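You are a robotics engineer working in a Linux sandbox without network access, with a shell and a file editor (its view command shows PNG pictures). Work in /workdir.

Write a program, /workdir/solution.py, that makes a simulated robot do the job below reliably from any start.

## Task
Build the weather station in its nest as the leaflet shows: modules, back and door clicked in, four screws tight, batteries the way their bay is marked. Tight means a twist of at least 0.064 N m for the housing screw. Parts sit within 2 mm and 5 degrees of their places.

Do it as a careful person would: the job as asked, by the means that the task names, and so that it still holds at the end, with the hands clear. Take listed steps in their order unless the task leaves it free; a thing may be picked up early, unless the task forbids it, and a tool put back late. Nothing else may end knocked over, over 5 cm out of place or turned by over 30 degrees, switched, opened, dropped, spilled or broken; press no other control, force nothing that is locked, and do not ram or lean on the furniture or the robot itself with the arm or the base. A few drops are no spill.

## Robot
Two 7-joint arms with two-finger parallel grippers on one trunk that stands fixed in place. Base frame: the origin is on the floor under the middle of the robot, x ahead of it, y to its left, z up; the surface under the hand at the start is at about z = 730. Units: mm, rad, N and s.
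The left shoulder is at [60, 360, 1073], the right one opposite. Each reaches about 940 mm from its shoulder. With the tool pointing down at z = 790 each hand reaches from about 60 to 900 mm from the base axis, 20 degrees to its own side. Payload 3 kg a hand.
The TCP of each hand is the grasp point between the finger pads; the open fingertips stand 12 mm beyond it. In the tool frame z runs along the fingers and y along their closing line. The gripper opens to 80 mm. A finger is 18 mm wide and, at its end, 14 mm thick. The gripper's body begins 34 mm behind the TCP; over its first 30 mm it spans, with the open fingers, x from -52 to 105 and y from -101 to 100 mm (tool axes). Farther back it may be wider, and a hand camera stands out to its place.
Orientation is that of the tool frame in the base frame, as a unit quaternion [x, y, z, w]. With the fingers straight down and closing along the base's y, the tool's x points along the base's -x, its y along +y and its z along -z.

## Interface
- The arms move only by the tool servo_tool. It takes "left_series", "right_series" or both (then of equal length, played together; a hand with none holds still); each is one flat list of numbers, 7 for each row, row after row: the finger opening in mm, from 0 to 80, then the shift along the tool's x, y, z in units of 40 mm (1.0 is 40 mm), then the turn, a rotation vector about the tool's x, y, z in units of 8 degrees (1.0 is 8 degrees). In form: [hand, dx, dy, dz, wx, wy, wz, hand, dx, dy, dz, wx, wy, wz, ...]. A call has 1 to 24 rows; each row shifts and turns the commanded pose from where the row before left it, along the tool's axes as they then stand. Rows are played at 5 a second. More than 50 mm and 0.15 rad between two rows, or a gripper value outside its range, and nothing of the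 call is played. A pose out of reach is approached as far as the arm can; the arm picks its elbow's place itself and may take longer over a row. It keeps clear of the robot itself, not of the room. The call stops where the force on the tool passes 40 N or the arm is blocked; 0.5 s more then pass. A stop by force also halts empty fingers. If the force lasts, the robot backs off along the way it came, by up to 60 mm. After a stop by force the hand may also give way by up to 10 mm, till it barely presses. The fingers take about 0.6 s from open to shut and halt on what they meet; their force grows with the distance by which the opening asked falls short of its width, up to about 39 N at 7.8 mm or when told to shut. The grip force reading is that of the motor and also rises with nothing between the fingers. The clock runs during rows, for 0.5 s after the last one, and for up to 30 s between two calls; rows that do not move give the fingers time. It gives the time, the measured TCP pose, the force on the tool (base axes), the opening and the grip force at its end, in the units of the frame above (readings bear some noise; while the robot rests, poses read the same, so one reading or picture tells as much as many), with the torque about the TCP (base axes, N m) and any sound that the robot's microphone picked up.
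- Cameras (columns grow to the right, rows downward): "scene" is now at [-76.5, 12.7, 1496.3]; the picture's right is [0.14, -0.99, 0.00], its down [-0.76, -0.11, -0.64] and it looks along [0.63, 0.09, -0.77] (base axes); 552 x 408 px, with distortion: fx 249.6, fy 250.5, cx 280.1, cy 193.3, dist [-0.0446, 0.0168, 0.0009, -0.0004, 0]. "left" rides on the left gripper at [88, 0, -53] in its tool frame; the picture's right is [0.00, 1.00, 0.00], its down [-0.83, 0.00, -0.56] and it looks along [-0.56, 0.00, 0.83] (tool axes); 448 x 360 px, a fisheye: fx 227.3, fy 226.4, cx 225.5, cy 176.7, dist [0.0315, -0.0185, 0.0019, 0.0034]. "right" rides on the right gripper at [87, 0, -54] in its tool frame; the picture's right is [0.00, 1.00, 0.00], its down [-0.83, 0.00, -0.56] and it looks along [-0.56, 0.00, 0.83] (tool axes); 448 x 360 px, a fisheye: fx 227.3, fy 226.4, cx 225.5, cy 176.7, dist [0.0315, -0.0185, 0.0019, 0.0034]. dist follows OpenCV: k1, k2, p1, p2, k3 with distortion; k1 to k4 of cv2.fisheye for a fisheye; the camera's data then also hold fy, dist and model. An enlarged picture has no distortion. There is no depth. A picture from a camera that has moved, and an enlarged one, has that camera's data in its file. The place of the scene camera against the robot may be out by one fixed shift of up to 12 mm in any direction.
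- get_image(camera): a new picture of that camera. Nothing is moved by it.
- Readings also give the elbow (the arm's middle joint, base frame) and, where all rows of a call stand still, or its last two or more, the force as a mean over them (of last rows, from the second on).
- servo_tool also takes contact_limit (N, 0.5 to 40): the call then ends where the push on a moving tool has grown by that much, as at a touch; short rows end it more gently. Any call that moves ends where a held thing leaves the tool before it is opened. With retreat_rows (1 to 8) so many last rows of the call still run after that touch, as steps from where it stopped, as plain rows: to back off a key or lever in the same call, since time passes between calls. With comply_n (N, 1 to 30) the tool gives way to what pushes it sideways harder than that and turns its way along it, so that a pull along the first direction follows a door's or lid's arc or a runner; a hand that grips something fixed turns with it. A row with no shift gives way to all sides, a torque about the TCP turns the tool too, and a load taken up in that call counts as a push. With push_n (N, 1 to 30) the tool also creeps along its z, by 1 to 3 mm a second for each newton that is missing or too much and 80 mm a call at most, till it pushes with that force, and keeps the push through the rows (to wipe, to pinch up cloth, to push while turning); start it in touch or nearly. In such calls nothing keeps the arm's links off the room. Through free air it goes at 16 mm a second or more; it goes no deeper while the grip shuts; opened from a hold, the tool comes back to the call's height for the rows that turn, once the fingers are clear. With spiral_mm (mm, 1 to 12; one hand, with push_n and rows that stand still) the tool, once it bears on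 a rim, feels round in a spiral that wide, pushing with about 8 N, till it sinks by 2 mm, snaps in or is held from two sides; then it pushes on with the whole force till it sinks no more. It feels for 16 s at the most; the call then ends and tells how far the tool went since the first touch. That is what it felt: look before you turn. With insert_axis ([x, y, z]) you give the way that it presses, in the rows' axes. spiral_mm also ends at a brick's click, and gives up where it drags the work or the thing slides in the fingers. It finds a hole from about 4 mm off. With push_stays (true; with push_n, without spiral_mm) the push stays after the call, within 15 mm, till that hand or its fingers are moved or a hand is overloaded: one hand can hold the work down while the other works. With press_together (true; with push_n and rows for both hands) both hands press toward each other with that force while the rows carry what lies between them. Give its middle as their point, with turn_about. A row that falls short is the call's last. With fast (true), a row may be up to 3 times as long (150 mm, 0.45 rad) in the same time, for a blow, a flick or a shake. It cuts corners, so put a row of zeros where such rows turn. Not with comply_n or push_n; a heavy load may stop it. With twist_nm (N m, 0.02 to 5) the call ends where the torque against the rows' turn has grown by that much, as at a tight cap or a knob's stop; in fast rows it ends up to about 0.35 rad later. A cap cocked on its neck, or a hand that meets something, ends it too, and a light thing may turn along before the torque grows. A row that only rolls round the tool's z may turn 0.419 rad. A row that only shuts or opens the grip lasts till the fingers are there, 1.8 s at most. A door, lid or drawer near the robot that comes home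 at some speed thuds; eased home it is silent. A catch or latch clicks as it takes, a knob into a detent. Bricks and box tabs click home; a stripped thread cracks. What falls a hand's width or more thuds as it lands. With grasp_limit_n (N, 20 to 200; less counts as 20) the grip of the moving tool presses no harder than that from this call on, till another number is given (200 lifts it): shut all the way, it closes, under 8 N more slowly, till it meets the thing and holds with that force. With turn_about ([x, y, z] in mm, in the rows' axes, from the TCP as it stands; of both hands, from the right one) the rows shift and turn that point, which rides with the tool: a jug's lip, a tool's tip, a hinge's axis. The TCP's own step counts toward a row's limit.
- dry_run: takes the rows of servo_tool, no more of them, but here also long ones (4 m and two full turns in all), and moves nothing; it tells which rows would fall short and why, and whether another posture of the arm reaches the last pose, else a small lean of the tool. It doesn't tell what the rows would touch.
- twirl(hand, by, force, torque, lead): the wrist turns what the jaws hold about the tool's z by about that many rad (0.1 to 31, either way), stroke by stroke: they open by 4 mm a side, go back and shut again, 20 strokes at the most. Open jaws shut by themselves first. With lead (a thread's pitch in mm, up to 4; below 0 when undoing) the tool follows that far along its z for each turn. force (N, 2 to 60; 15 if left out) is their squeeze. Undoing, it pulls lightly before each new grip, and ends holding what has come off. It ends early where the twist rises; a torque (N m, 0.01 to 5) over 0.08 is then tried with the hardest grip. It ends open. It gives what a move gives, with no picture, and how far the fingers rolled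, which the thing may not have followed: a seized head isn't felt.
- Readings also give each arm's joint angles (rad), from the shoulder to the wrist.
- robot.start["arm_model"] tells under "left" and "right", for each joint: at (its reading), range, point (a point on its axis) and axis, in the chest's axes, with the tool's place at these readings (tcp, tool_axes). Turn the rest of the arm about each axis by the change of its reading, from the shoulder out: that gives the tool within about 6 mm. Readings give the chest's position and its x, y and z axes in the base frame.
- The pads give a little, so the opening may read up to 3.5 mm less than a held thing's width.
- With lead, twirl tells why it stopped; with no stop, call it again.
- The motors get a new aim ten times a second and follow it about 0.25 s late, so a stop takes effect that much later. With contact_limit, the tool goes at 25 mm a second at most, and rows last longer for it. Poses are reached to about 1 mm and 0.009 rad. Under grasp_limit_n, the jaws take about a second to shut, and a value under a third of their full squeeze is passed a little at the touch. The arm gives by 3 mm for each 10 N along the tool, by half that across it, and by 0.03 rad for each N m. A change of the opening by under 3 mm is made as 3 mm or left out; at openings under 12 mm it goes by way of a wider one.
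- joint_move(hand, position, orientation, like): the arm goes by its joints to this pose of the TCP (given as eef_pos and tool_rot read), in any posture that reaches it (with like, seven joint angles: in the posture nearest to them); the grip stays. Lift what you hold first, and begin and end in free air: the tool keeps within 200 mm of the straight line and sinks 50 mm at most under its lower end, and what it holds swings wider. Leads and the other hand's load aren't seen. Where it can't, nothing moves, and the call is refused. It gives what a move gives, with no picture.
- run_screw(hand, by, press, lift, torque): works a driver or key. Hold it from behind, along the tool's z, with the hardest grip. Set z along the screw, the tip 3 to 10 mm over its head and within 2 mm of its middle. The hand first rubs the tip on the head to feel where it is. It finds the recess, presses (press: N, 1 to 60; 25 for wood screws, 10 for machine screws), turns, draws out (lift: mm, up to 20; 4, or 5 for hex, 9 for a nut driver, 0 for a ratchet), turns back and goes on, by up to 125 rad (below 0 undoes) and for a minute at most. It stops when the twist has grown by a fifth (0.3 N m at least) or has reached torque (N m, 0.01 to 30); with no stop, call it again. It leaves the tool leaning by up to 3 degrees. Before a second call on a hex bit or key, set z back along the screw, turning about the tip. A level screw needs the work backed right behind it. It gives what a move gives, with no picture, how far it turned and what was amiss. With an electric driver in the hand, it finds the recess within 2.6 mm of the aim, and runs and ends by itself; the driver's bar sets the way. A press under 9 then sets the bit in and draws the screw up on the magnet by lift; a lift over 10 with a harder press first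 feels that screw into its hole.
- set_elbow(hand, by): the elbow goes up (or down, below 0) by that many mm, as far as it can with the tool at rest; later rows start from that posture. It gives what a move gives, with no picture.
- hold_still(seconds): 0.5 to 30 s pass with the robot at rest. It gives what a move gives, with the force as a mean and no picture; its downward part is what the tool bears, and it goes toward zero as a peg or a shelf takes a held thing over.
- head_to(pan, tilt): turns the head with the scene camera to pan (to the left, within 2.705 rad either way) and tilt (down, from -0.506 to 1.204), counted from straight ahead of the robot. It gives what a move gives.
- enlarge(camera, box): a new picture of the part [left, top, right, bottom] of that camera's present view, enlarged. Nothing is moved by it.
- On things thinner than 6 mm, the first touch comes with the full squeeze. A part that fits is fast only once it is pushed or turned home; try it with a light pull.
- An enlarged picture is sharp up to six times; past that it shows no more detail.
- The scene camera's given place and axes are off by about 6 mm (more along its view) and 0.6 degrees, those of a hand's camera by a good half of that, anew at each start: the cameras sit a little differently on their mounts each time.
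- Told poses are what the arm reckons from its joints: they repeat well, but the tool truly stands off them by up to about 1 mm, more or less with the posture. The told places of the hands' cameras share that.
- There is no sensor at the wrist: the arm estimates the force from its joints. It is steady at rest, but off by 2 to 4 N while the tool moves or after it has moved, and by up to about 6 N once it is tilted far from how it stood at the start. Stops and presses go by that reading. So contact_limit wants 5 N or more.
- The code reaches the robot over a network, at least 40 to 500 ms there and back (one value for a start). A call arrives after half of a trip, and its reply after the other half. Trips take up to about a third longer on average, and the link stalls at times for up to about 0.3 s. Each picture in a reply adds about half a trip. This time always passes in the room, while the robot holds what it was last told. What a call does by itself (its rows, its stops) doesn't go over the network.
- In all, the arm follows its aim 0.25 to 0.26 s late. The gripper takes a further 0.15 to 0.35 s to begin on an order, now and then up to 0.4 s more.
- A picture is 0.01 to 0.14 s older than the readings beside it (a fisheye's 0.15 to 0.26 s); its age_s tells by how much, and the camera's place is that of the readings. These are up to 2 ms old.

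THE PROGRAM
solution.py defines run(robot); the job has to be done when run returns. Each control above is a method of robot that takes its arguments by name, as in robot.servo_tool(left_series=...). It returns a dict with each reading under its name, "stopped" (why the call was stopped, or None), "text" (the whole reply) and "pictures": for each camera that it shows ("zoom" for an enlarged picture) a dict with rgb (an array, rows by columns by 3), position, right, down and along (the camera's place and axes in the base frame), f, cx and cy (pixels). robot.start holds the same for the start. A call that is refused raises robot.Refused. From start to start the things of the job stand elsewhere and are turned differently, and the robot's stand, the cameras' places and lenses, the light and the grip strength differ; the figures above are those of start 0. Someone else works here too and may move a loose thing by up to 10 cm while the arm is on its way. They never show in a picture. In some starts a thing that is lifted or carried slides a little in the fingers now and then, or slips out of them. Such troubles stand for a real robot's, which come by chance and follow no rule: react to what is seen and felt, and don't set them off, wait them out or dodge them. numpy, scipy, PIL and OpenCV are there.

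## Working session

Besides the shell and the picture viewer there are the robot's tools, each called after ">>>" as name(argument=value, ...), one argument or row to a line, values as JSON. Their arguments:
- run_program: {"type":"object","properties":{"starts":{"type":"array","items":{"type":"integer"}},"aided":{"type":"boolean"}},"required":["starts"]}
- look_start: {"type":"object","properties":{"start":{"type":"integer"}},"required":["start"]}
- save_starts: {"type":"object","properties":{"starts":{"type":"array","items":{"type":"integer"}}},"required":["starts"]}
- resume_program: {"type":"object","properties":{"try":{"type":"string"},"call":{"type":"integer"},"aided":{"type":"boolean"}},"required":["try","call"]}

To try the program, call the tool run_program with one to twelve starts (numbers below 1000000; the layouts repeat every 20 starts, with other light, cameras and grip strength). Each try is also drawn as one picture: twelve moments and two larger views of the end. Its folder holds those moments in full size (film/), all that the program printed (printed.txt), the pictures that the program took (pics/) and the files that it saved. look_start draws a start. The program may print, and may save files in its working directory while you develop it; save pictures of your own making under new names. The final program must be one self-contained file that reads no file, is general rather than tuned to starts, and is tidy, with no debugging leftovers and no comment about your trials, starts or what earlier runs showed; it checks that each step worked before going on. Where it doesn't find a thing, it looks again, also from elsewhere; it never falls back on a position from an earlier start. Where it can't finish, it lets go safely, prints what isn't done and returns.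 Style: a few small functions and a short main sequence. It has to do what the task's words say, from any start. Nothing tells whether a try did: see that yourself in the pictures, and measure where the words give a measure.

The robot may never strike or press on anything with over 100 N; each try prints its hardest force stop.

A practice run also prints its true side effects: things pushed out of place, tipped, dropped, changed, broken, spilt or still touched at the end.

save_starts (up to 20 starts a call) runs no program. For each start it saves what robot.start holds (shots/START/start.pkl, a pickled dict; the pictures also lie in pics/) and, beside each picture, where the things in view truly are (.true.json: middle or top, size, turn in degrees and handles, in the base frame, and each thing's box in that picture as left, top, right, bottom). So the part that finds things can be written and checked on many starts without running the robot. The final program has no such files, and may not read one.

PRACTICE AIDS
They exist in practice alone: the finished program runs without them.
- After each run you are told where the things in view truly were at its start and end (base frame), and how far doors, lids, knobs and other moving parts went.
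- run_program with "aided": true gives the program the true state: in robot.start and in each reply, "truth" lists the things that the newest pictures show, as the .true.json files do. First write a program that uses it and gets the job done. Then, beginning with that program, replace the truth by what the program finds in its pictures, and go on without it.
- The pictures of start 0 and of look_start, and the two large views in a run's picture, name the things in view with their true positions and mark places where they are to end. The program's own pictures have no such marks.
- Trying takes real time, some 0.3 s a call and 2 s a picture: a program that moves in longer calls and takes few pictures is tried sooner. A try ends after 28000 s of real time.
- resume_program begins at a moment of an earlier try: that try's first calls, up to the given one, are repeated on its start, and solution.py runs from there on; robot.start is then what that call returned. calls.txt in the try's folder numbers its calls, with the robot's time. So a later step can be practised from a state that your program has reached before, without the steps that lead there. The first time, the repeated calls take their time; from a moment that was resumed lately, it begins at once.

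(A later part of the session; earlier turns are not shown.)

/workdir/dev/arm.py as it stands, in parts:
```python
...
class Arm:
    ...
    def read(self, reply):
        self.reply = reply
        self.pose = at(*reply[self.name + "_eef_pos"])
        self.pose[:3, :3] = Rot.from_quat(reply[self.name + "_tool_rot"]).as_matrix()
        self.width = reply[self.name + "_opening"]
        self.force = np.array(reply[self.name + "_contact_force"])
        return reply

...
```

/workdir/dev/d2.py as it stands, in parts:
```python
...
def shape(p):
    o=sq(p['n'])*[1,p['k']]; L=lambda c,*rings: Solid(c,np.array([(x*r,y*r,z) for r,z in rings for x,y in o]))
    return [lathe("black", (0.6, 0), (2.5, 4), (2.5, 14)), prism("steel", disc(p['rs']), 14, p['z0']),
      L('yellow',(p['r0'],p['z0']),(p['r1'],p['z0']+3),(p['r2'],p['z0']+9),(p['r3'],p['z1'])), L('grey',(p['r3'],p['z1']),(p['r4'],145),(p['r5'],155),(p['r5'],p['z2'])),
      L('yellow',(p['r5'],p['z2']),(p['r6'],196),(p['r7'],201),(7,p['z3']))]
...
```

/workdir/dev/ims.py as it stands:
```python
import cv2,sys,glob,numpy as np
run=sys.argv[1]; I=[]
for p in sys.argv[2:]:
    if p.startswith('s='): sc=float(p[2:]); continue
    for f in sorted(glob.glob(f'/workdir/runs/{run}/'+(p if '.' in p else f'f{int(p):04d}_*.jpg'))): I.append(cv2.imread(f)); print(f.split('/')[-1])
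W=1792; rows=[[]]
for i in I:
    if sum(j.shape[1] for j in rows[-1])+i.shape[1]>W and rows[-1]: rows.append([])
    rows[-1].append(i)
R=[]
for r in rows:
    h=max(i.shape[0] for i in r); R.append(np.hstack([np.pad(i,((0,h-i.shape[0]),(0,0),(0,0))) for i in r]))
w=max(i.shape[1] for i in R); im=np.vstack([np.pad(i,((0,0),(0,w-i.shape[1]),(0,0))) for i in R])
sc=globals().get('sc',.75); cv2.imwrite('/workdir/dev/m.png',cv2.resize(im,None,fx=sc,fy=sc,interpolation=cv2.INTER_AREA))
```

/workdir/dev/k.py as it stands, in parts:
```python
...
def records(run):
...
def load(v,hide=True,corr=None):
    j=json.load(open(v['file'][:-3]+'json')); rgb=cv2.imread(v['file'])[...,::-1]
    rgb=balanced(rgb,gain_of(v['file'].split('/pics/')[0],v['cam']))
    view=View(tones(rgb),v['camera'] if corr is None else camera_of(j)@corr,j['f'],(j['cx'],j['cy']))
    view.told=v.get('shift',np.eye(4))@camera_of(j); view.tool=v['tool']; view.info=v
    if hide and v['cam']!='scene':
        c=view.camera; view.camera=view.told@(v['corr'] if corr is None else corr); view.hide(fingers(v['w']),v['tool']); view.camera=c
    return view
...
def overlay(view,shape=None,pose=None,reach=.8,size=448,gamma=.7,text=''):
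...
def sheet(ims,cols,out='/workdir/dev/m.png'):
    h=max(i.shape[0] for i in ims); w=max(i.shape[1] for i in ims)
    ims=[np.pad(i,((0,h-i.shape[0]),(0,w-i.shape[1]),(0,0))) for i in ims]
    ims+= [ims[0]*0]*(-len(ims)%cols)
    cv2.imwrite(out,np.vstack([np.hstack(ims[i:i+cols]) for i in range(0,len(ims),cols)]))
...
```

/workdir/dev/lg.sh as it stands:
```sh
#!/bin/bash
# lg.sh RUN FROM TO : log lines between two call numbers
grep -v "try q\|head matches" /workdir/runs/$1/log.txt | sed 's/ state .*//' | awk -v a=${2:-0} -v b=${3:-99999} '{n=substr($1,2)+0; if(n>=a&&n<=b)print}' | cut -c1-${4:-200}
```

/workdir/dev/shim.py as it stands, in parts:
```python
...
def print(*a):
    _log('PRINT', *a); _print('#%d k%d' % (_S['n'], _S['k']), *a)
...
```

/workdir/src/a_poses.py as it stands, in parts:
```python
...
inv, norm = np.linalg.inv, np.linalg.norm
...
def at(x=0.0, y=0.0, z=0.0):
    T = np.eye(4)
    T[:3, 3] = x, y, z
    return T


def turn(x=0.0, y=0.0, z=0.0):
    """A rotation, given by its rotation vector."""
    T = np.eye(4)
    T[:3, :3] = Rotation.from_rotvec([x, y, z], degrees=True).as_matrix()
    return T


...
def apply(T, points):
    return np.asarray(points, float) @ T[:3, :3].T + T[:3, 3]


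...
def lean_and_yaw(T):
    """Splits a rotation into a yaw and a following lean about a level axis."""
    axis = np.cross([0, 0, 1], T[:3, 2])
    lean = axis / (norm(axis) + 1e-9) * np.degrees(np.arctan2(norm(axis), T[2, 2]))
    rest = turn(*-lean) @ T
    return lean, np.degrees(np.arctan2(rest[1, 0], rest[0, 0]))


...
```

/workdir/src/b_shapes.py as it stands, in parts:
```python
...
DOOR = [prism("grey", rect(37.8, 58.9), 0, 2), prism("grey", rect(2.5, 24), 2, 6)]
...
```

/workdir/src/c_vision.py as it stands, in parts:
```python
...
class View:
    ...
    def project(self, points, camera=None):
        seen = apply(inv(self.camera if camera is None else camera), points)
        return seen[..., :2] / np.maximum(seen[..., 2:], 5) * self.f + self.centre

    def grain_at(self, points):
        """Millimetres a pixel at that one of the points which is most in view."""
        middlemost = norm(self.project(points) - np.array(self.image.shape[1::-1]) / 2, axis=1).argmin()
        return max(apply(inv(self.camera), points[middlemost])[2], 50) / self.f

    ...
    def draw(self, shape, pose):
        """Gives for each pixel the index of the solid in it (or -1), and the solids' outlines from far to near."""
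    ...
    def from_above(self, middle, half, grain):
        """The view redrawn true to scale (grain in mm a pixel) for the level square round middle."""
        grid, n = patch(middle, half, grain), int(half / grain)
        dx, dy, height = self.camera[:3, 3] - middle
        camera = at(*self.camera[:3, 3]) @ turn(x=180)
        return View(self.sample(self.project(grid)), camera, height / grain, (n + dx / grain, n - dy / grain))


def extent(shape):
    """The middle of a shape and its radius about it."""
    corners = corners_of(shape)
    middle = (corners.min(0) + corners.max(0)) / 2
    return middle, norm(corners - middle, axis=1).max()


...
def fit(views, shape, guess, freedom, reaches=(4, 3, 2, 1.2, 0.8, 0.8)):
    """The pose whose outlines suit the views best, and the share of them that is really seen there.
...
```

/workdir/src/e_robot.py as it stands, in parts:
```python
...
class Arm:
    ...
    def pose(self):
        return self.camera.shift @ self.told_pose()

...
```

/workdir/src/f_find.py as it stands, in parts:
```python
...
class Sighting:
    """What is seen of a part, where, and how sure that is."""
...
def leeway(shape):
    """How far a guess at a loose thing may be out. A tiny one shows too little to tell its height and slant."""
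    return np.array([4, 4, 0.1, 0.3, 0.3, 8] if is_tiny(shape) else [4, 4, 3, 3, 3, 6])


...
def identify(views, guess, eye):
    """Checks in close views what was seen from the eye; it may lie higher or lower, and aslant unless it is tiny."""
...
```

View /workdir/dev/m.png

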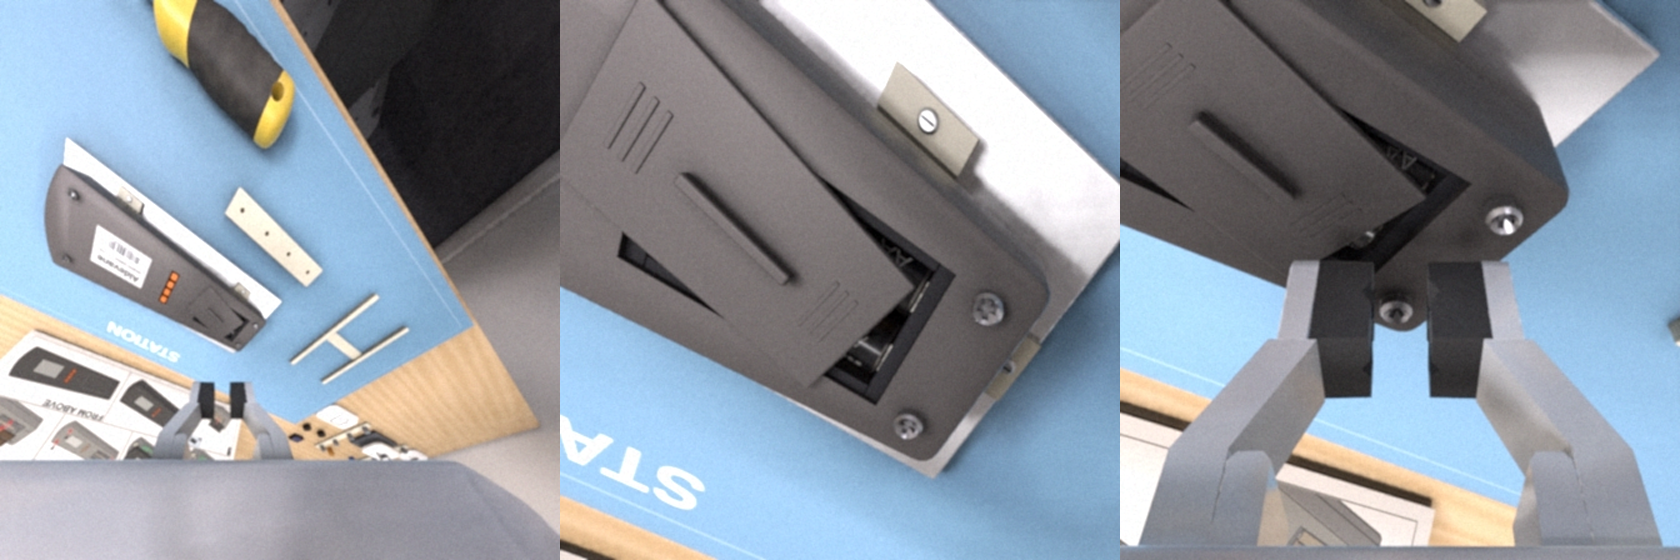

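```bash
cd /workdir && dev/lg.sh 060_start413 1130 1445 190 | grep -v "hand matches\|identify\|fit locate\|fit check_load" | head -90
```

```text
#1136 1975s   fit take DRIVER q0.69 moved [-0.   0.3 -1.3] [1.  3.1 0.1] [417.4 -59.8 740.7] lean[-85.8   0.3] yaw-168.4 TRUE d=[-0.3  1.4 -4.9] yaw-90.0 tilt0
#1152 1998s   lower right left 0.7 err [0.6 0.1 0.7] [-0.1  0.1 -0.2] [416.   66.1 750.9] lean[-0.1  0.1] yaw90 F [1.9, 0.7, -0.5]
#1153 2000s   gripped right screwdriver pass w 27.9 slip [0.  0.  0.6] [-0.  -0.9  0. ]
#1155 2001s     slip [ 0.1  0.2 -0. ] [0.  0.3 0.1] w 27.9 TRUE d=[-0.1  1.2 -4.4] yaw-90.0 tilt7
#1166 2024s   lower left left -0.4 err [ 0.   1.  -0.3] [-0.1 -0.3  0.1] [468.6 -13.4 977.8] lean[ 3.2 -0.5] yaw-90 F [0.2, -0.9, 0.6]
#1167 2025s   gripped left screwdriver fit w 31.9 slip [-0.8  0.  -0.4] [0.  0.1 0. ]
#1172 2041s     joint_move right  [380.8, -520.4, 948.3] F [1.4, 0.5, 0.1] T [-0.13, 0.37, 0.11] 
#1175 2044s     slip [-1.9 -0.4 -0.1] [-0.2  0.6 -0.1] w 31.9 TRUE d=[-2.3  3.9  1.5] yaw-57.0 tilt87
#1181 2054s   lower left left 0.6 err [ 0.8 -0.1  0.6] [-0.1  0.1 -0.1] [542.6  29.3 966.2] lean[-0.1  0.1] yaw-53 F [0.3, -2.1, 0.0]
#1182 2118s     run_screw left  [543.6, 34.3, 961.2] F [1.0, -1.0, -0.9] T [-0.14, -0.02, 0.06] turned: 13.718 | stopped: it turns freely and follows no thread
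#1182 2118s   DROVE [-28. -96.] aside (0, 0) tip in tool axes [ 7.5  5.6 -2.9] it turns freely and follows no thread true [542.0, 29.0, 777.0]
#1187 2127s     slip [-3.5 -0.3  1.6] [-0.7  3.5  0. ] w 31.6 TRUE d=[-1.2  2.3 -0.1] yaw-22.0 tilt90
#1193 2137s   lower left left 0.3 err [0.2 0.3 0.3] [0.1 0.1 0.1] [543.9  22.8 967.3] lean[0.1 0.1] yaw-53 F [0.3, -1.7, -0.6]
#1194 2180s     run_screw left  [540.7, 29.8, 957.5] F [0.5, -1.5, 1.3] T [-0.08, -0.04, -0.03] turned: 6.44 | stopped: the twist has grown
#1194 2180s   DROVE [-28. -96.] aside (0, 0) tip in tool axes [0.7 1.4 2.3] the twist has grown true [541.0, 28.0, 777.0]
#1198 2186s     slip [-1.3 -0.3  0.8] [-0.5  1.1  0. ] w 31.6 TRUE d=[-0.5  1.6  1.3] yaw-23.0 tilt90
#1204 2196s   lower left left -0.3 err [ 0.8 -0.2 -0.3] [-0.   0.3  0.3] [597.7  26.7 965.7] lean[-0.   0.3] yaw-53 F [0.1, -1.5, -0.7]
#1205 2259s     run_screw left  [590.3, 33.9, 956.2] F [0.5, -2.3, 0.1] T [-0.06, -0.01, -0.09] turned: 0.0 | stopped: the bit has found no recess
#1205 2259s   DROVE [ 28. -96.] aside (0, 0) tip in tool axes [ 1.  -8.3  2.3] the bit has found no recess true [597.0, 29.0, 777.0]
#1209 2263s     slip [-0.7 -0.4  1.1] [-0.5  0.3  0. ] w 31.6 TRUE d=[-0.4  0.6  0. ] yaw140.0 tilt90
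#1215 2274s   lower left left -0.3 err [-0.4  0.1 -0.3] [-0.1 -0.1  0.1] [596.6  28.  965.3] lean[-0.1 -0.1] yaw-53 F [0.3, -1.4, -1.7]
#1216 2337s     run_screw left  [592.6, 36.9, 956.9] F [0.0, -1.0, -0.9] T [-0.13, 0.06, -0.01] turned: 0.0 | stopped: the bit has found no recess
#1216 2337s   DROVE [ 28. -96.] aside (0, 0) tip in tool axes [ 5.1 -8.9  1.1] the bit has found no recess true [597.0, 29.0, 777.0]
#1220 2342s     slip [-1.2 -0.4  2.3] [-0.4  1.   0. ] w 31.6 TRUE d=[-0.5  0.8 -1.2] yaw128.0 tilt91
#1226 2352s   lower left left 0.2 err [-0.4 -0.5  0.2] [-0.1 -0.1  0.1] [598.8  25.1 967.4] lean[-0.1 -0.1] yaw-53 F [0.7, -1.2, 0.2]
#1227 2415s     run_screw left  [593.5, 35.5, 956.1] F [-0.5, -0.6, 0.3] T [-0.01, -0.15, -0.03] turned: 0.0 | stopped: the bit has found no recess
#1227 2415s   DROVE [ 28. -96.] aside (-1.5, 0) tip in tool axes [ 2.4 -5.4  3.6] the bit has found no recess true [598.0, 28.0, 777.0]
#1231 2419s     slip [-0.9 -0.4  1.6] [-0.3  0.7  0. ] w 31.6 TRUE d=[ 0.1  0.2 -0.6] yaw130.0 tilt91
#1237 2429s   lower left left 0.4 err [-0.5 -1.6  0.4] [ 0.3 -0.2  0.1] [597.1  27.1 966.9] lean[ 0.3 -0.2] yaw-53 F [1.0, -2.1, 0.0]
#1238 2492s     run_screw left  [592.1, 32.3, 955.9] F [1.1, -1.9, 2.8] T [0.16, 0.27, 0.04] turned: 0.0 | stopped: the bit has found no recess
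#1238 2492s   DROVE [ 28. -96.] aside (1.5, 0) tip in tool axes [-1.5 -4.8  3.1] the bit has found no recess true [598.0, 28.0, 777.0]
#1242 2496s     slip [-0.8 -0.3  1.5] [-0.3  0.6  0. ] w 31.6 TRUE d=[-0.1  0.4  0.3] yaw123.0 tilt91
#1248 2505s   lower left left 0.0 err [0.1 1.9 0. ] [-0.5  0.1  0.2] [598.8  29.5 966.9] lean[-0.5  0.1] yaw-53 F [0.6, -1.6, -0.4]
#1249 2568s     run_screw left  [592.7, 37.8, 956.5] F [1.4, -3.3, 0.1] T [0.16, 0.09, 0.11] turned: 0.0 | stopped: the bit has found no recess
#1249 2568s   DROVE [ 28. -96.] aside (0, 0) tip in tool axes [ 7.6 -7.6  2.9] the bit has found no recess true [598.0, 28.0, 777.0]
#1249 2568s PRINT Trying again: a screw does not come tight.
#1252 2576s     joint_move left  [469.4, 329.1, 950.5] F [0.2, -2.5, -0.4] T [0.12, 0.01, 0.09] 
#1253 2576s     slip [-1.1 -0.4  0.4] [-0.1  5.4 -0. ] w 31.6 TRUE d=[-4.7  2.5  0.7] yaw153.0 tilt91
#1265 2598s   lower right left 0.5 err [-0.  -0.5 -0. ] [0.  0.2 0.2] [469.6 -12.4 930.3] lean[90.   0.4] yaw90 F [-0.1, 0.2, -0.3]
#1266 2600s   gripped right screwdriver pass w 27.3 slip [0.1 0.  0.6] [-0.  0.  0.]
#1272 2608s INJECTED DROP screwdriver [470.5, 51.7, 921.5]
#1272 2613s PRINT Trying again: the right hand was stopped: injected drop.
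#1284 2637s  TAKE screwdriver pass right pitch 0 placer left twist 8 stretch 508 open 39
#1294 2662s   fit take DRIVER q0.68 moved [-0.3  0.5  0.2] [-1.1  6.1  0.6] [472.6 -45.9 743.4] lean[-84.2 -18.3] yaw-164.9 TRUE d=[4.  2.1 0.2] yaw-81.0 tilt101
#1309 2683s   lower right left -0.4 err [-0.4 -0.2 -0.4] [ 0.2 -0.1  0. ] [444.9  76.7 751.5] lean[ 0.2 -0.1] yaw103 F [1.3, 0.9, -0.3]
#1310 2684s   gripped right screwdriver pass w 24.8 slip [-0.1  0.  -0.3] [-0.  -0.2  0. ]
#1312 2686s     slip [ 0.   0.  -0.9] [-0.   1.1  0.4] w 24.8 TRUE d=[3.3 1.5 0.6] yaw-81.0 tilt101
#1323 2708s   lower left left -0.0 err [-0.2  0.5  0. ] [0.1 0.  0.4] [469.9 -14.3 978.1] lean[3.7 0. ] yaw-90 F [0.8, -3.1, 0.1]
#1324 2710s   gripped left screwdriver fit w 29.4 slip [-0.5  0.   0.1] [ 0.  -0.1  0. ]
#1331 2723s     slip [-2.3 -0.3  1.3] [-0.2  1.5  0. ] w 29.4 TRUE d=[4.3 1.7 0.4] yaw-163.0 tilt86
#1337 2733s   lower left left 0.3 err [-0.1  0.2  0.3] [-0.1 -0.1  0.1] [599.2  27.1 966.9] lean[-0.1 -0.1] yaw-53 F [-0.4, -2.8, -0.3]
#1338 2782s     run_screw left  [596.7, 28.2, 957.2] F [1.3, -1.4, -0.1] T [0.01, 0.13, -0.02] turned: 9.355 | stopped: the twist has grown
#1338 2782s   DROVE [ 28. -96.] aside (0, 0) tip in tool axes [  1.8 -11.7   1.8] the twist has grown true [598.0, 28.0, 777.0]
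#1342 2788s     slip [-6.7 -0.3  9.6] [ 0.2  5.8 -0.1] w 29.4 TRUE d=[ 6.4  0.3 -8.7] yaw-177.0 tilt86
#1349 2799s   lower left left 0.5 err [0.3 0.7 0.5] [-0.5  0.  -0.3] [560.  227.2 975.1] lean[-0.5  0. ] yaw-32 F [0.3, -2.8, -0.4]
#1350 2862s     run_screw left  [550.2, 232.0, 957.1] F [1.2, -3.0, 0.6] T [0.26, 0.17, 0.13] turned: 6.824 | stopped: the twist has grown
#1350 2862s   DROVE [-18. 106.] aside (0, 0) tip in tool axes [-6.7  0.5 10.3] the twist has grown true [551.0, 231.0, 777.0]
#1354 2866s     slip [-5.9 -0.5  5.5] [-0.1 10.2  0.1] w 29.4 TRUE d=[ 3.2  2.6 -4.5] yaw178.0 tilt85
#1354 2866s PRINT Trying again: the screwdriver has slid in the fingers.
#1356 2870s     slip [-3.7 -0.7  3.2] [-0.2  7.9  0.1] w 29.4 TRUE d=[ 2.8  2.5 -1.8] yaw178.0 tilt86
#1368 2893s   lower right left 0.2 err [ 0.8 -0.2 -0.2] [-0.   0.2 -0.2] [470.1 -12.5 930.3] lean[90.  -0.5] yaw90 F [1.1, -0.1, 0.2]
#1369 2894s   gripped right screwdriver pass w 24.2 slip [-0.1  0.   0.2] [-0. -0.  0.]
#1380 2916s   lower right left 6.5 err [-0.3 -0.2  6.6] [-0.2 -0.   0.1] [417.6  65.5 755.7] lean[ 0.4 11.7] yaw91 F [-0.1, -3.4, 4.6]
#1393 2942s  TAKE screwdriver pass right pitch 0 placer left twist 4 stretch 481 open 39
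#1403 2966s   fit take DRIVER q0.58 moved [-0.5  0.6  0.7] [0.2 3.7 0.5] [416.8 -58.  743.4] lean[-86.1  -1.6] yaw-175.9 TRUE d=[3.8 0.3 0.3] yaw-92.0 tilt101
#1418 2987s   lower right left -0.3 err [ 0.7 -0.6 -0.3] [ 0.1 -0.2 -0.2] [414.4  67.2 751.7] lean[ 0.1 -0.2] yaw91 F [1.3, 0.5, -0.1]
#1419 2989s   gripped right screwdriver pass w 24.8 slip [-0.3  0.  -0.1] [-0.  -0.8  0. ]
#1421 2991s     slip [-0.2  0.  -0.3] [-0.   1.   0.5] w 24.8 TRUE d=[3.3 0.5 1.5] yaw-93.0 tilt101
#1432 3013s   lower left left -0.3 err [-0.2 -0.4 -0.3] [ 0.2  0.1 -0. ] [468.6 -16.  978.4] lean[3.8 0.3] yaw-90 F [0.3, -0.6, 1.0]
#1433 3015s   gripped left screwdriver fit w 29.4 slip [ 0.3  0.  -0.3] [ 0.  -0.2  0. ]
#1438 3028s PRINT Trying again: the screwdriver has slipped out.
#1440 3033s     servo_tool left  [379.3, 519.5, 949.3] F [0.4, -3.1, 0.5] T [0.12, 0.0, 0.04] heard: thud
```

```bash
cd /workdir && cat > dev/drv.py <<'E'
import glob,re,sys
from collections import Counter
C=Counter()
for f in sorted(glob.glob('/workdir/runs/'+sys.argv[1]+'/log.txt')):
    S={}
    for l in open(f):
        m=re.match(r'#(\d+) \d+s +DROVE \[(.*?)\] aside (\(.*?\)) tip in tool axes \[(.*?)\] (.*) true',l)
        if m: S.setdefault(m[2],[]).append({'the twist has grown':'T','the bit has found no recess':'n','None':'-','it turns freely and follows no thread':'f'}.get(m[5],m[5]))
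    for k,v in S.items():
        C[''.join(v)]+=1
        if set(v)-set('T-'): print(f.split('/')[3],k,v)
print(C)
E
python3 dev/drv.py '0[56]*'
```

```text
054_start203 -28. -96. ['n', 'T']
054_start207  28. -96. ['n', 'T']
054_start209 -28. -96. ['-', 'n', 'T']
057_start301  18. 106. ['n', 'T']
057_start305  18. 106. ['-', 'n', 'T']
058_start315  18. 106. ['n', 'T']
058_start318  28. -96. ['n', 'T']
058_start319 -28. -96. ['f', 'T']
058_start324 -18. 106. ['the bit has left its recess', 'f', 'T']
060_start346 -28. -96. ['n', 'T']
060_start348  18. 106. ['f', 'n', 'n', 'T']
060_start400 -28. -96. ['n', 'T']
060_start401  28. -96. ['the bit has left its recess', 'n', 'T']
060_start405 -18. 106. ['the bit has left its recess', '-', 'T']
060_start413 -28. -96. ['f', 'T']
060_start413  28. -96. ['n', 'n', 'n', 'n', 'n', 'T']
060_start417 -28. -96. ['n', 'T']
Counter({'T': 174, '-T': 20, 'nT': 8, '-nT': 2, 'fT': 2, 'the bit has left its recessfT': 1, 'fnnT': 1, 'the bit has left its recessnT': 1, 'the bit has left its recess-T': 1, 'nnnnnT': 1})
```

```bash
cd /workdir && cat > dev/z6.py <<'E'
exec(open('/workdir/dev/k.py').read())
R=[r for r in records('060_start349') if r['n']>1637 and r['who']=='matches' and r['views'][0]['cam']!='scene']
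true=np.array([567,-16,780.])
def creases(image,c):
    gx,gy=(cv2.Sobel(np.nan_to_num(np.float32(image)),cv2.CV_32F,*d) for d in ((1,0),(0,1)))
    return np.dstack([gx*gx-gy*gy,2*gx*gy])/(gx*gx+gy*gy+c*c)[...,None]
def trace(view,shape,poses,reach,grain=.8,c=.15,blur=1):
    middle,radius=extent(shape); spot=apply(poses[0],middle)
    small,large=view.from_above(spot,radius+3,grain),view.from_above(spot,reach+radius+3,grain)
    seen=cv2.GaussianBlur(creases(large.image[...,0],c),(0,0),blur)
    T=[creases(cv2.GaussianBlur(np.float32(small.draw(shape,p)[0]),(0,0),.7),1) for p in poses]
    scores=np.array([cv2.matchTemplate(seen,t,cv2.TM_CCORR)/norm(t,axis=2).sum() for t in T])
    best,half=scores.max(0),len(scores[0])//2
    rows,columns=np.nonzero((best==cv2.dilate(best,np.ones((15,15))))&(best>0.1))
    return sorted([(best[r,c],at((c-half)*grain,(half-r)*grain)@poses[scores[:,r,c].argmax()]) for r,c in zip(rows,columns)],key=lambda m:-m[0])
ims=[]
for r in R[:14]:
    v=load(r['views'][0])
    u=v.project(true)
    if not (0<u[0]<v.image.shape[1] and 0<u[1]<v.image.shape[0]): continue
    out=[]
    for c in (.08,.15,.3):
        M=trace(v,DOOR,[at(568,-75,780)@turn(z=y) for y in range(0,180,4)],125,c=c)
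        M=[m for m in M if abs(m[1][0,3]-568)<45]
        k=[i for i,m in enumerate(M) if norm(m[1][:3,3]-true)<5]
        out.append((k[0],round(float(M[k[0]][0]),2),round(lean_and_yaw(M[k[0]][1])[1]),round(float(M[0][0]),2)) if k else None)
    print(r['n'],v.image.shape,round(v.grain_at(true[None]),2),out)
    ims.append(overlay(v.from_above(true,70,.5),size=280,gamma=.6))
sheet(ims,5)
E
python3 dev/z6.py
```

```text
1641 (448, 448, 3) 1.5 [(2, 0.42, 168, 0.49), (5, 0.34, 168, 0.46), None]
1666 (448, 448, 3) 1.59 [(4, 0.45, 168, 0.5), (4, 0.37, 168, 0.46), None]
1680 (448, 448, 3) 1.51 [(1, 0.46, 168, 0.49), (2, 0.38, 168, 0.46), (11, 0.26, 168, 0.37)]
1703 (448, 448, 3) 0.95 [(0, 0.54, 164, 0.54), (0, 0.48, 164, 0.48), (0, 0.38, 164, 0.38)]
1728 (448, 448, 3) 1.56 [(11, 0.38, 164, 0.44), (12, 0.36, 164, 0.4), (7, 0.32, 164, 0.37)]
1743 (448, 448, 3) 1.51 [(2, 0.47, 168, 0.51), (3, 0.39, 168, 0.47), (12, 0.27, 168, 0.38)]
1757 (448, 448, 3) 1.6 [(3, 0.46, 168, 0.51), (4, 0.37, 168, 0.47), (15, 0.25, 168, 0.37)]
1782 (448, 448, 3) 0.93 [(0, 0.54, 164, 0.54), (0, 0.48, 164, 0.48), (0, 0.38, 164, 0.38)]
1807 (448, 448, 3) 1.5 [(2, 0.44, 168, 0.48), (4, 0.37, 168, 0.45), (14, 0.26, 164, 0.38)]
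1821 (448, 448, 3) 1.59 [(4, 0.43, 168, 0.5), (6, 0.34, 168, 0.46), (20, 0.23, 164, 0.36)]
1842 (448, 448, 3) 0.94 [(0, 0.52, 164, 0.52), (0, 0.46, 164, 0.46), (0, 0.36, 164, 0.36)]
1867 (448, 448, 3) 1.23 [(0, 0.5, 164, 0.5), (2, 0.42, 164, 0.45), (4, 0.31, 164, 0.38)]
1884 (448, 448, 3) 0.94 [(0, 0.55, 164, 0.55), (0, 0.49, 164, 0.49), (0, 0.38, 164, 0.38)]
1910 (448, 448, 3) 1.22 [(1, 0.49, 168, 0.49), (2, 0.42, 168, 0.45), (5, 0.31, 164, 0.38)]
```

View /workdir/dev/m.png

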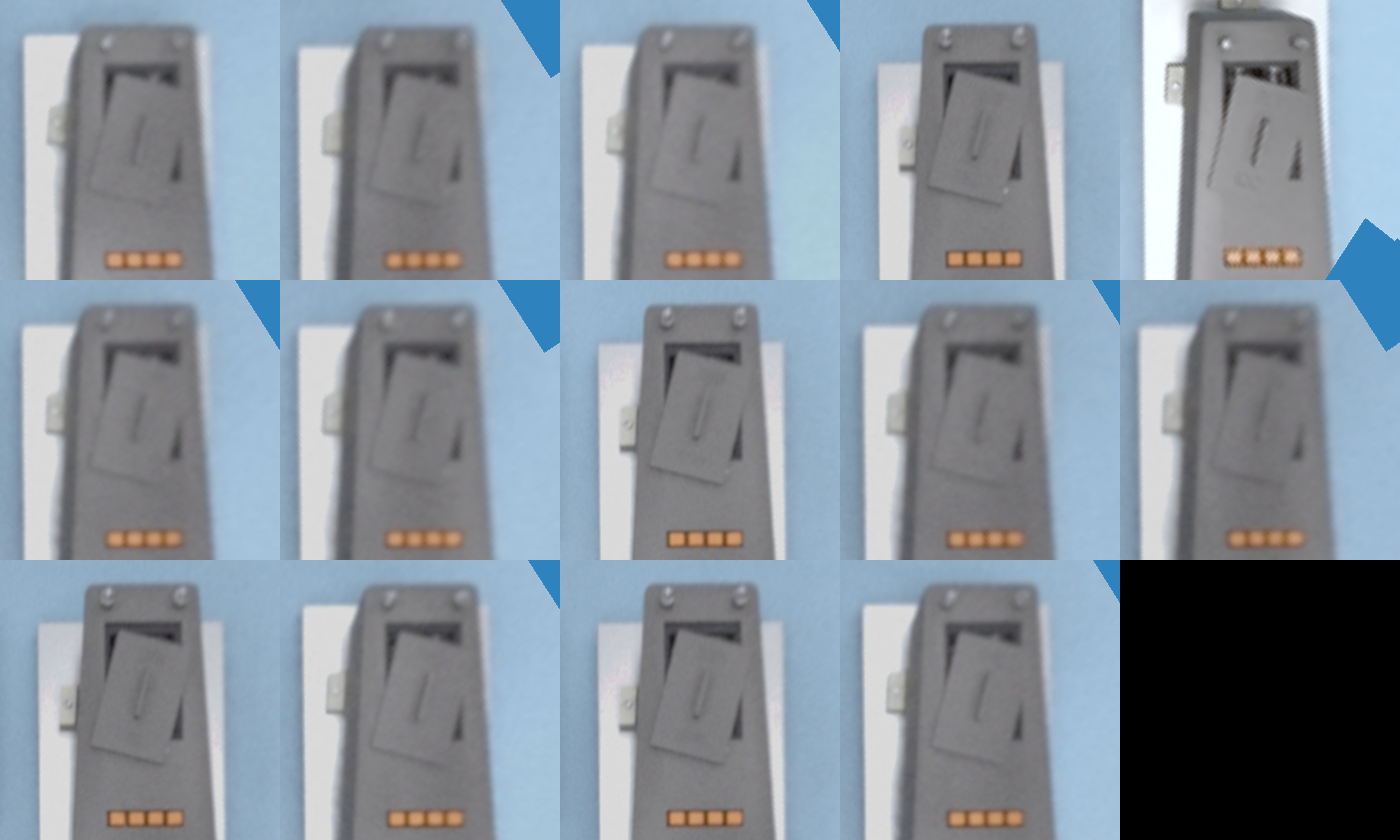

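```bash
cd /workdir && cat > dev/z7.py <<'E'
exec(open('/workdir/dev/k.py').read())
true=np.array([567,-16,780.]); ims=[]; seen=set()
for r in records('060_start349'):
    if r['n']>1637 and r['who']=='identify' and r['n'] not in seen:
        seen.add(r['n'])
        if norm((r['guess'][:3,3]-true)[:2])>48: continue
        V=[load(v) for v in r['views']]
        for g in (at(*true)@turn(z=166),at(*(true+[1.5,-1.5,0]))@turn(z=168)):
            s=identify(V,Sighting(DOOR,g,.3),np.array([480,-60,950.]))
            print(r['n'],r['guess'][:3,3].round(),s.pose[:3,3].round(1),lean_and_yaw(s.pose),round(s.score,2),round(fit(V,DOOR,s.pose,leeway(DOOR)*.6)[1],2))
        if len(ims)<8: ims+=[overlay(v,DOOR,s.pose,size=400,gamma=.6) for v in V]
sheet(ims,4)
E
python3 dev/z7.py
```

```text
1678 [567.  20. 780.] [566.9 -15.9 780. ] (array([-0.77,  2.37,  0.  ]), np.float64(165.32759892780007)) 0.69 0.68
1678 [567.  20. 780.] [566.9 -15.9 780. ] (array([-0.77,  2.37,  0.  ]), np.float64(165.32625485902037)) 0.68 0.68
1732 [581. -37. 780.] [566.6 -15.7 780.5] (array([ 1.37,  1.82, -0.  ]), np.float64(165.9841368235461)) 0.72 0.72
1732 [581. -37. 780.] [566.6 -15.7 780.5] (array([ 1.37,  1.82, -0.  ]), np.float64(165.984167129271)) 0.72 0.72
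1736 [589. -49. 766.] [566.3 -15.7 780.8] (array([ 1.23,  1.39, -0.  ]), np.float64(166.58098223649313)) 0.62 0.62
1736 [589. -49. 766.] [566.3 -15.7 780.8] (array([ 1.22,  1.39, -0.  ]), np.float64(166.58046435941327)) 0.62 0.62
1765 [567.  20. 780.] [566.6 -15.7 780.6] (array([-1.7 ,  2.73,  0.  ]), np.float64(164.51541031867174)) 0.63 0.62
1765 [567.  20. 780.] [566.6 -15.7 780.6] (array([-1.7 ,  2.72,  0.  ]), np.float64(164.50647973216226)) 0.63 0.62
1946 [577.  10. 780.] [567.9 -15.5 780.3] (array([-0.36,  2.5 ,  0.  ]), np.float64(165.75131923511128)) 0.68 0.68
1946 [577.  10. 780.] [568.  -15.5 780.3] (array([-0.33,  2.47,  0.  ]), np.float64(165.76337607908664)) 0.69 0.69
2030 [567.  21. 780.] [567.9 -15.6 780.4] (array([-1.07,  2.03,  0.  ]), np.float64(164.69145623494694)) 0.62 0.62
2030 [567.  21. 780.] [568.  -15.6 780.4] (array([-1.03,  2.  ,  0.  ]), np.float64(164.72237710729726)) 0.62 0.62
2045 [590. -52. 766.] [567.3 -15.5 780.4] (array([ 0.06, -1.88,  0.  ]), np.float64(166.1692957471395)) 0.62 0.62
2045 [590. -52. 766.] [567.3 -15.5 780.4] (array([ 0.06, -1.88,  0.  ]), np.float64(166.16937010660106)) 0.62 0.62
```

View /workdir/dev/m.png

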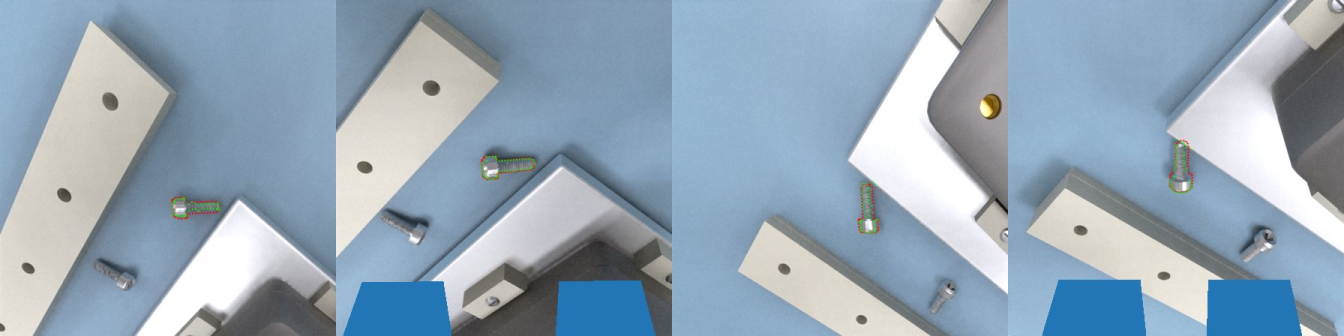

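```bash
cd /workdir && dev/lg.sh 060_start405 1085 1330 170 | grep "TAKE\|lower\|fit take\|gripped" | head -40; python3 dev/ims.py 060_start405 $(ls runs/060_start405/f11[0-6]*take_SCREW.jpg | head -2| sed 's/.*\/f0*\([0-9]*\)_.*/\1/'); echo; dev/lg.sh 060_start348 1520 1680 200 | grep -v "hand matches" | cut -c1-200 | head -40
```

```text
#1098 1403s  TAKE screw shift left pitch 0 placer None twist 26 stretch 554 open 25
#1103 1411s   fit take SCREW q0.58 moved [ 0.3  0.  -0. ] [ 0.  -0.  -0.5] [608.6  44.7 739.7] lean[ 51.7 -61.1] yaw-49.7 TRUE d=[-0.4 -0.4  0.1] yaw121.0 tilt80
#1114 1422s   lower left left 10.0 err [-0.   0.3 10.2] [ 0.2 -0.1 -0.1] [602.5  39.8 761.2] lean[ 0.2 -0.1] yaw-50 F [1.5, -0.8, 4.1]
#1123 1435s  TAKE screw shift left pitch 0 placer None twist 64 stretch 552 open 16
#1128 1442s   fit take SCREW q0.44 moved [ 0.1 -0.   0. ] [-0.   0.  -2.6] [609.2  44.5 739.7] lean[ 49.  -63.2] yaw-52.2 TRUE d=[-0.  -0.3  0.1] yaw121.0 tilt80
#1139 1453s   lower left left 10.1 err [-0.   0.1 10.1] [ 0.1 -0.1  0.3] [598.2  36.1 761.1] lean[ 0.1 -0.1] yaw-142 F [0.4, -0.8, 3.8]
#1151 1475s  TAKE screw pass left pitch 0 placer right twist 65 stretch 558 open 13
#1157 1487s   fit take SCREW q0.51 moved [ 0.3 -0.1 -0. ] [ 0.  -0.  -1.6] [609.3  44.4 739.7] lean[ 49.6 -62.8] yaw-51.7 TRUE d=[ 0.1 -0.5  0.1] yaw121.0 tilt80
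#1169 1499s   lower left left 8.0 err [-0.3 -0.3  8. ] [-0.1 -0.   0.1] [610.6  45.3 758.2] lean[-0.1 -0. ] yaw-142 F [0.8, -2.1, 5.7]
#1178 1514s  TAKE screw shift left pitch 0 placer None twist 5 stretch 554 open 25
#1183 1522s   fit take SCREW q0.46 moved [ 0.1 -0.1 -0. ] [-0.   0.  -1.1] [609.   44.5 739.7] lean[ 50.  -62.4] yaw-51.3 TRUE d=[-0.1 -0.4  0.1] yaw121.0 tilt80
#1194 1533s   lower left left 9.9 err [-0.1  0.5 10.1] [ 0.  -0.2  0.3] [602.4  40.1 761.1] lean[ 0.  -0.2] yaw-81 F [2.2, -0.4, 4.0]
#1204 1550s  TAKE screw shift left pitch 0 placer None twist 55 stretch 554 open 25
#1209 1557s   fit take SCREW q0.71 moved [-0.1  0.2 -0. ] [ 0.  -0.   0.3] [608.7  45.  739.7] lean[ 51.3 -61.4] yaw-50.1 TRUE d=[-0.4 -0.   0.1] yaw121.0 tilt80
#1221 1569s   lower left left 7.2 err [-0.2 -0.3  7.3] [ 0.2  0.1 -0.1] [602.3  39.3 758.3] lean[0.2 0.1] yaw-20 F [-1.0, -0.7, 4.2]
#1230 1583s  TAKE screw shift left pitch 0 placer None twist 54 stretch 553 open 17
#1235 1590s   fit take SCREW q0.38 moved [-0.2  0.  -0. ] [ 0.   0.  -2.1] [609.   44.6 739.7] lean[ 49.  -63.3] yaw-52.3 TRUE d=[-0.3 -0.2  0.1] yaw121.0 tilt80
#1246 1601s   lower left left 10.1 err [-0.   0.1 10.3] [-0.2 -0.1 -0.1] [598.1  36.  761.3] lean[-0.2 -0.1] yaw-132 F [0.8, -0.3, 2.6]
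#1258 1622s  TAKE screw pass left pitch 0 placer right twist 66 stretch 558 open 13
#1264 1634s   fit take SCREW q0.34 moved [ 0.1  0.2 -0. ] [ 0.  -0.  -4.7] [609.4  44.5 739.7] lean[ 45.9 -65.6] yaw-55.0 TRUE d=[-0.  -0.   0.1] yaw121.0 tilt80
#1276 1646s   lower left left 7.9 err [0.3 0.4 8. ] [-0.2 -0.2 -0.3] [611.4  46.  758.2] lean[-0.2 -0.2] yaw-145 F [0.9, -1.1, 4.6]
#1286 1663s  TAKE screw shift left pitch 0 placer None twist 66 stretch 552 open 24
#1291 1671s   fit take SCREW q0.73 moved [ 0.2 -0.5 -0. ] [ 0.  -0.  -1.6] [609.   44.5 739.7] lean[ 50.2 -62.3] yaw-51.1 TRUE d=[-0.1 -0.4  0.1] yaw121.0 tilt80
#1303 1683s   lower left left -0.1 err [ 0.1 -0.4 -0.1] [ 0.1 -0.  -0. ] [600.3  39.1 750.9] lean[ 0.1 -0. ] yaw-11 F [-0.1, 0.9, 1.2]
#1304 1684s   gripped left screw shift w 6.0 slip [0.1 0.  0.2] [-0. -0.  0.]
#1314 1696s   lower left left 1.2 err [0.5 0.5 0.8] [-0.4  0.4  0.1] [519.3  99.7 750.9] lean[-0.4  0.4] yaw-74 F [1.0, 0.4, 0.4]
#1326 1713s  TAKE screw pass right pitch 0 placer left twist 23 stretch 568 open 13
f1103_take_SCREW.jpg
f1128_take_SCREW.jpg

#1522 2389s INJECTED DROP screwdriver [583.2, 27.8, 969.8]
#1522 2396s PRINT Trying again: the left hand was stopped: injected drop.
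#1534 2416s   identify left DRIVER s0.23 q0.56 [636.7   7.6 757.3] lean[ 79.9 -43.5] yaw-48.5 TRUE d=[-2.9  0.5  2.5] yaw59.0 tilt137
#1536 2425s  TAKE screwdriver shift right pitch 0 placer None twist 7 stretch 471 open 42
#1545 2438s   fit take DRIVER q0.65 moved [-0.5 -0.2  0.3] [0.3 0.5 0.1] [636.1   7.5 757.6] lean[ 80.  -43.4] yaw-49.0 TRUE d=[-3.3  0.3  2.8] yaw59.0 tilt137
#1560 2455s   lower right left 0.6 err [ 0.4 -0.1  0.6] [-0.1 -0.1  0.4] [ 556.9 -138.8  751.3] lean[-0.1 -0.1] yaw62 F [-2.2, 2.5, 0.9]
#1561 2456s   gripped right screwdriver shift w 33.2 slip [-0.2 -0.   0.6] [ 0.  -0.3 -0. ]
#1563 2458s   fit check_load DRIVER q0.67 moved [-0.  -0.1  2.4] [-0.1  1.6  0.4]
#1563 2458s     slip [0.2 0.4 1.2] [-0.1  1.4  0.4] w 33.2 TRUE d=[-2.7  0.   0.7] yaw59.0 tilt137
#1564 2458s   fit check_load DRIVER q0.67 moved [-0.1 -0.   2.3] [-0.1  1.6  0.4]
#1564 2458s     slip [0.2 0.4 1.2] [-0.1  1.3  0.4] w 33.2 TRUE d=[-2.7  0.   0.7] yaw59.0 tilt137
#1567 2467s     servo_tool right  [516.4, -94.0, 781.5] F [-0.7, 3.5, -0.6] T [-0.12, -0.05, 0.34] stops so far: 1, the hardest at 57 N | stopped in row 3 (right hand): the force on the tool passed it
#1567 2467s PRINT Trying again: the right hand was stopped: stopped in row 3 (right hand): the force on the tool passed its limit at 57 N (the readings are from after the stop); the commanded pose is 
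#1569 2469s   fit check_load DRIVER q0.71 moved [-0.   0.2  1. ] [0.  0.4 0.2]
#1569 2469s     slip [-0.1  0.4  1.2] [0.  0.1 0.2] w 33.2 TRUE d=[ 1.5 -0.9 -1.6] yaw-91.0 tilt107
#1571 2478s     servo_tool right  [515.3, -94.0, 772.8] F [-7.0, 2.2, 5.1] T [-0.19, -0.84, 0.09] stops so far: 1, the hardest at 57 N | stopped in row 2 (right hand): the force on the tool changed by
#1571 2478s PRINT Trying again: the right hand was stopped: stopped in row 2 (right hand): the force on the tool changed by as much as was asked; the commanded pose now lies on the row's line, as far 
#1573 2481s   fit check_load DRIVER q0.69 moved [-0.   0.2  1.2] [-0.   0.4  0.2]
#1573 2481s     slip [-0.1  0.4  1.4] [-0.   0.1  0.2] w 33.2 TRUE d=[ 1.2 -0.  -0.8] yaw-92.0 tilt106
#1578 2493s     servo_tool right  [513.9, -93.9, 767.6] F [-2.3, 5.0, -1.7] T [-0.28, -0.02, 0.41] stops so far: 2, the hardest at 57 N | stopped in row 2 (right hand): the force on the tool passed it
#1578 2493s PRINT Trying again: the right hand was stopped: stopped in row 2 (right hand): the force on the tool passed its limit at 48 N (the readings are from after the stop); the commanded pose is 
#1580 2496s   fit check_load DRIVER q0.71 moved [-0.1  0.2  1.3] [-0.   0.5  0.2]
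#1580 2496s     slip [-0.1  0.4  1.4] [-0.   0.3  0.2] w 33.2 TRUE d=[ 1.2 -0.8 -1.1] yaw-92.0 tilt107
#1583 2507s     servo_tool right  [515.7, -93.5, 764.6] F [-0.5, 4.8, 2.8] T [-0.16, 0.05, 0.37] stops so far: 2, the hardest at 57 N | stopped in row 2 (right hand): the force on the tool changed by 
#1583 2507s PRINT Trying again: the right hand was stopped: stopped in row 2 (right hand): the force on the tool changed by as much as was asked; the commanded pose now lies on the row's line, as far 
#1585 2510s   fit check_load DRIVER q0.68 moved [-0.1  0.2  1.4] [-0.   0.5  0.2]
#1585 2510s     slip [-0.1  0.4  1.4] [-0.   0.3  0.2] w 33.2 TRUE d=[ 1.5 -0.7 -1.3] yaw-92.0 tilt107
#1589 2522s   lower right left 14.7 err [-0.3  0.6 14.7] [-0.1 -0.5  0.1] [515.8 -93.5 764.9] lean[ 3.5 30.5] yaw-89 F [-3.8, 5.3, 3.9]
#1601 2561s   identify right DRIVER s0.37 q0.68 [ 502.6 -260.8  743.5] lean[-86.6  -2.2] yaw172.7 TRUE d=[-1.  -0.5  3.4] yaw-88.0 tilt157
#1601 2561s  TAKE screwdriver pass right pitch 0 placer left twist 19 stretch 423 open 39
#1610 2588s   fit take DRIVER q0.75 moved [-0.1 -0.2  0.7] [-0.1 -0.3 -0.2] [ 502.2 -261.   744.4] lean[-86.8  -1.9] yaw172.2 TRUE d=[-1.1 -0.7  4.1] yaw-88.0 tilt157
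#1625 2607s   lower right left -0.5 err [ 0.5 -0.8 -0.5] [ 0.2  0.1 -0.1] [ 501.7 -136.1  751.1] lean[0.2 0.1] yaw91 F [-1.1, 3.1, -0.8]
#1626 2608s   gripped right screwdriver pass w 27.3 slip [-0.8  0.  -0.6] [-0.   0.5  0. ]
#1628 2611s   fit check_load DRIVER q0.87 moved [ 0.2  0.2 -0.5] [ 0.   1.6 -0.2]
#1628 2611s     slip [-0.2  0.3 -0.3] [ 0.   2.1 -0.2] w 27.3 TRUE d=[-0.9 -0.8  5.2] yaw-89.0 tilt165
#1639 2664s   lower left left 0.2 err [-0.1 -0.3  0.2] [-0.1  0.  -0.2] [568.5 -15.  978.3] lean[3.3 0.1] yaw-90 F [-2.3, -0.8, 0.5]
#1640 2665s   gripped left screwdriver fit w 31.7 slip [ 0.2  0.  -0. ] [0.  0.1 0. ]
#1645 2695s     joint_move right  [380.5, -520.0, 949.2] F [-0.7, 2.3, -1.1] T [-0.12, -0.04, 0.18] stops so far: 2, the hardest at 57 N
#1648 2699s   fit check_load DRIVER q0.62 moved [0.6 0.1 0.9] [ 0.   2.4 -0. ]
#1648 2699s     slip [-1.7  0.1  0.9] [ 0.   2.5 -0. ] w 31.7 TRUE d=[ 2.4 -3.2  0.3] yaw130.0 tilt85
```

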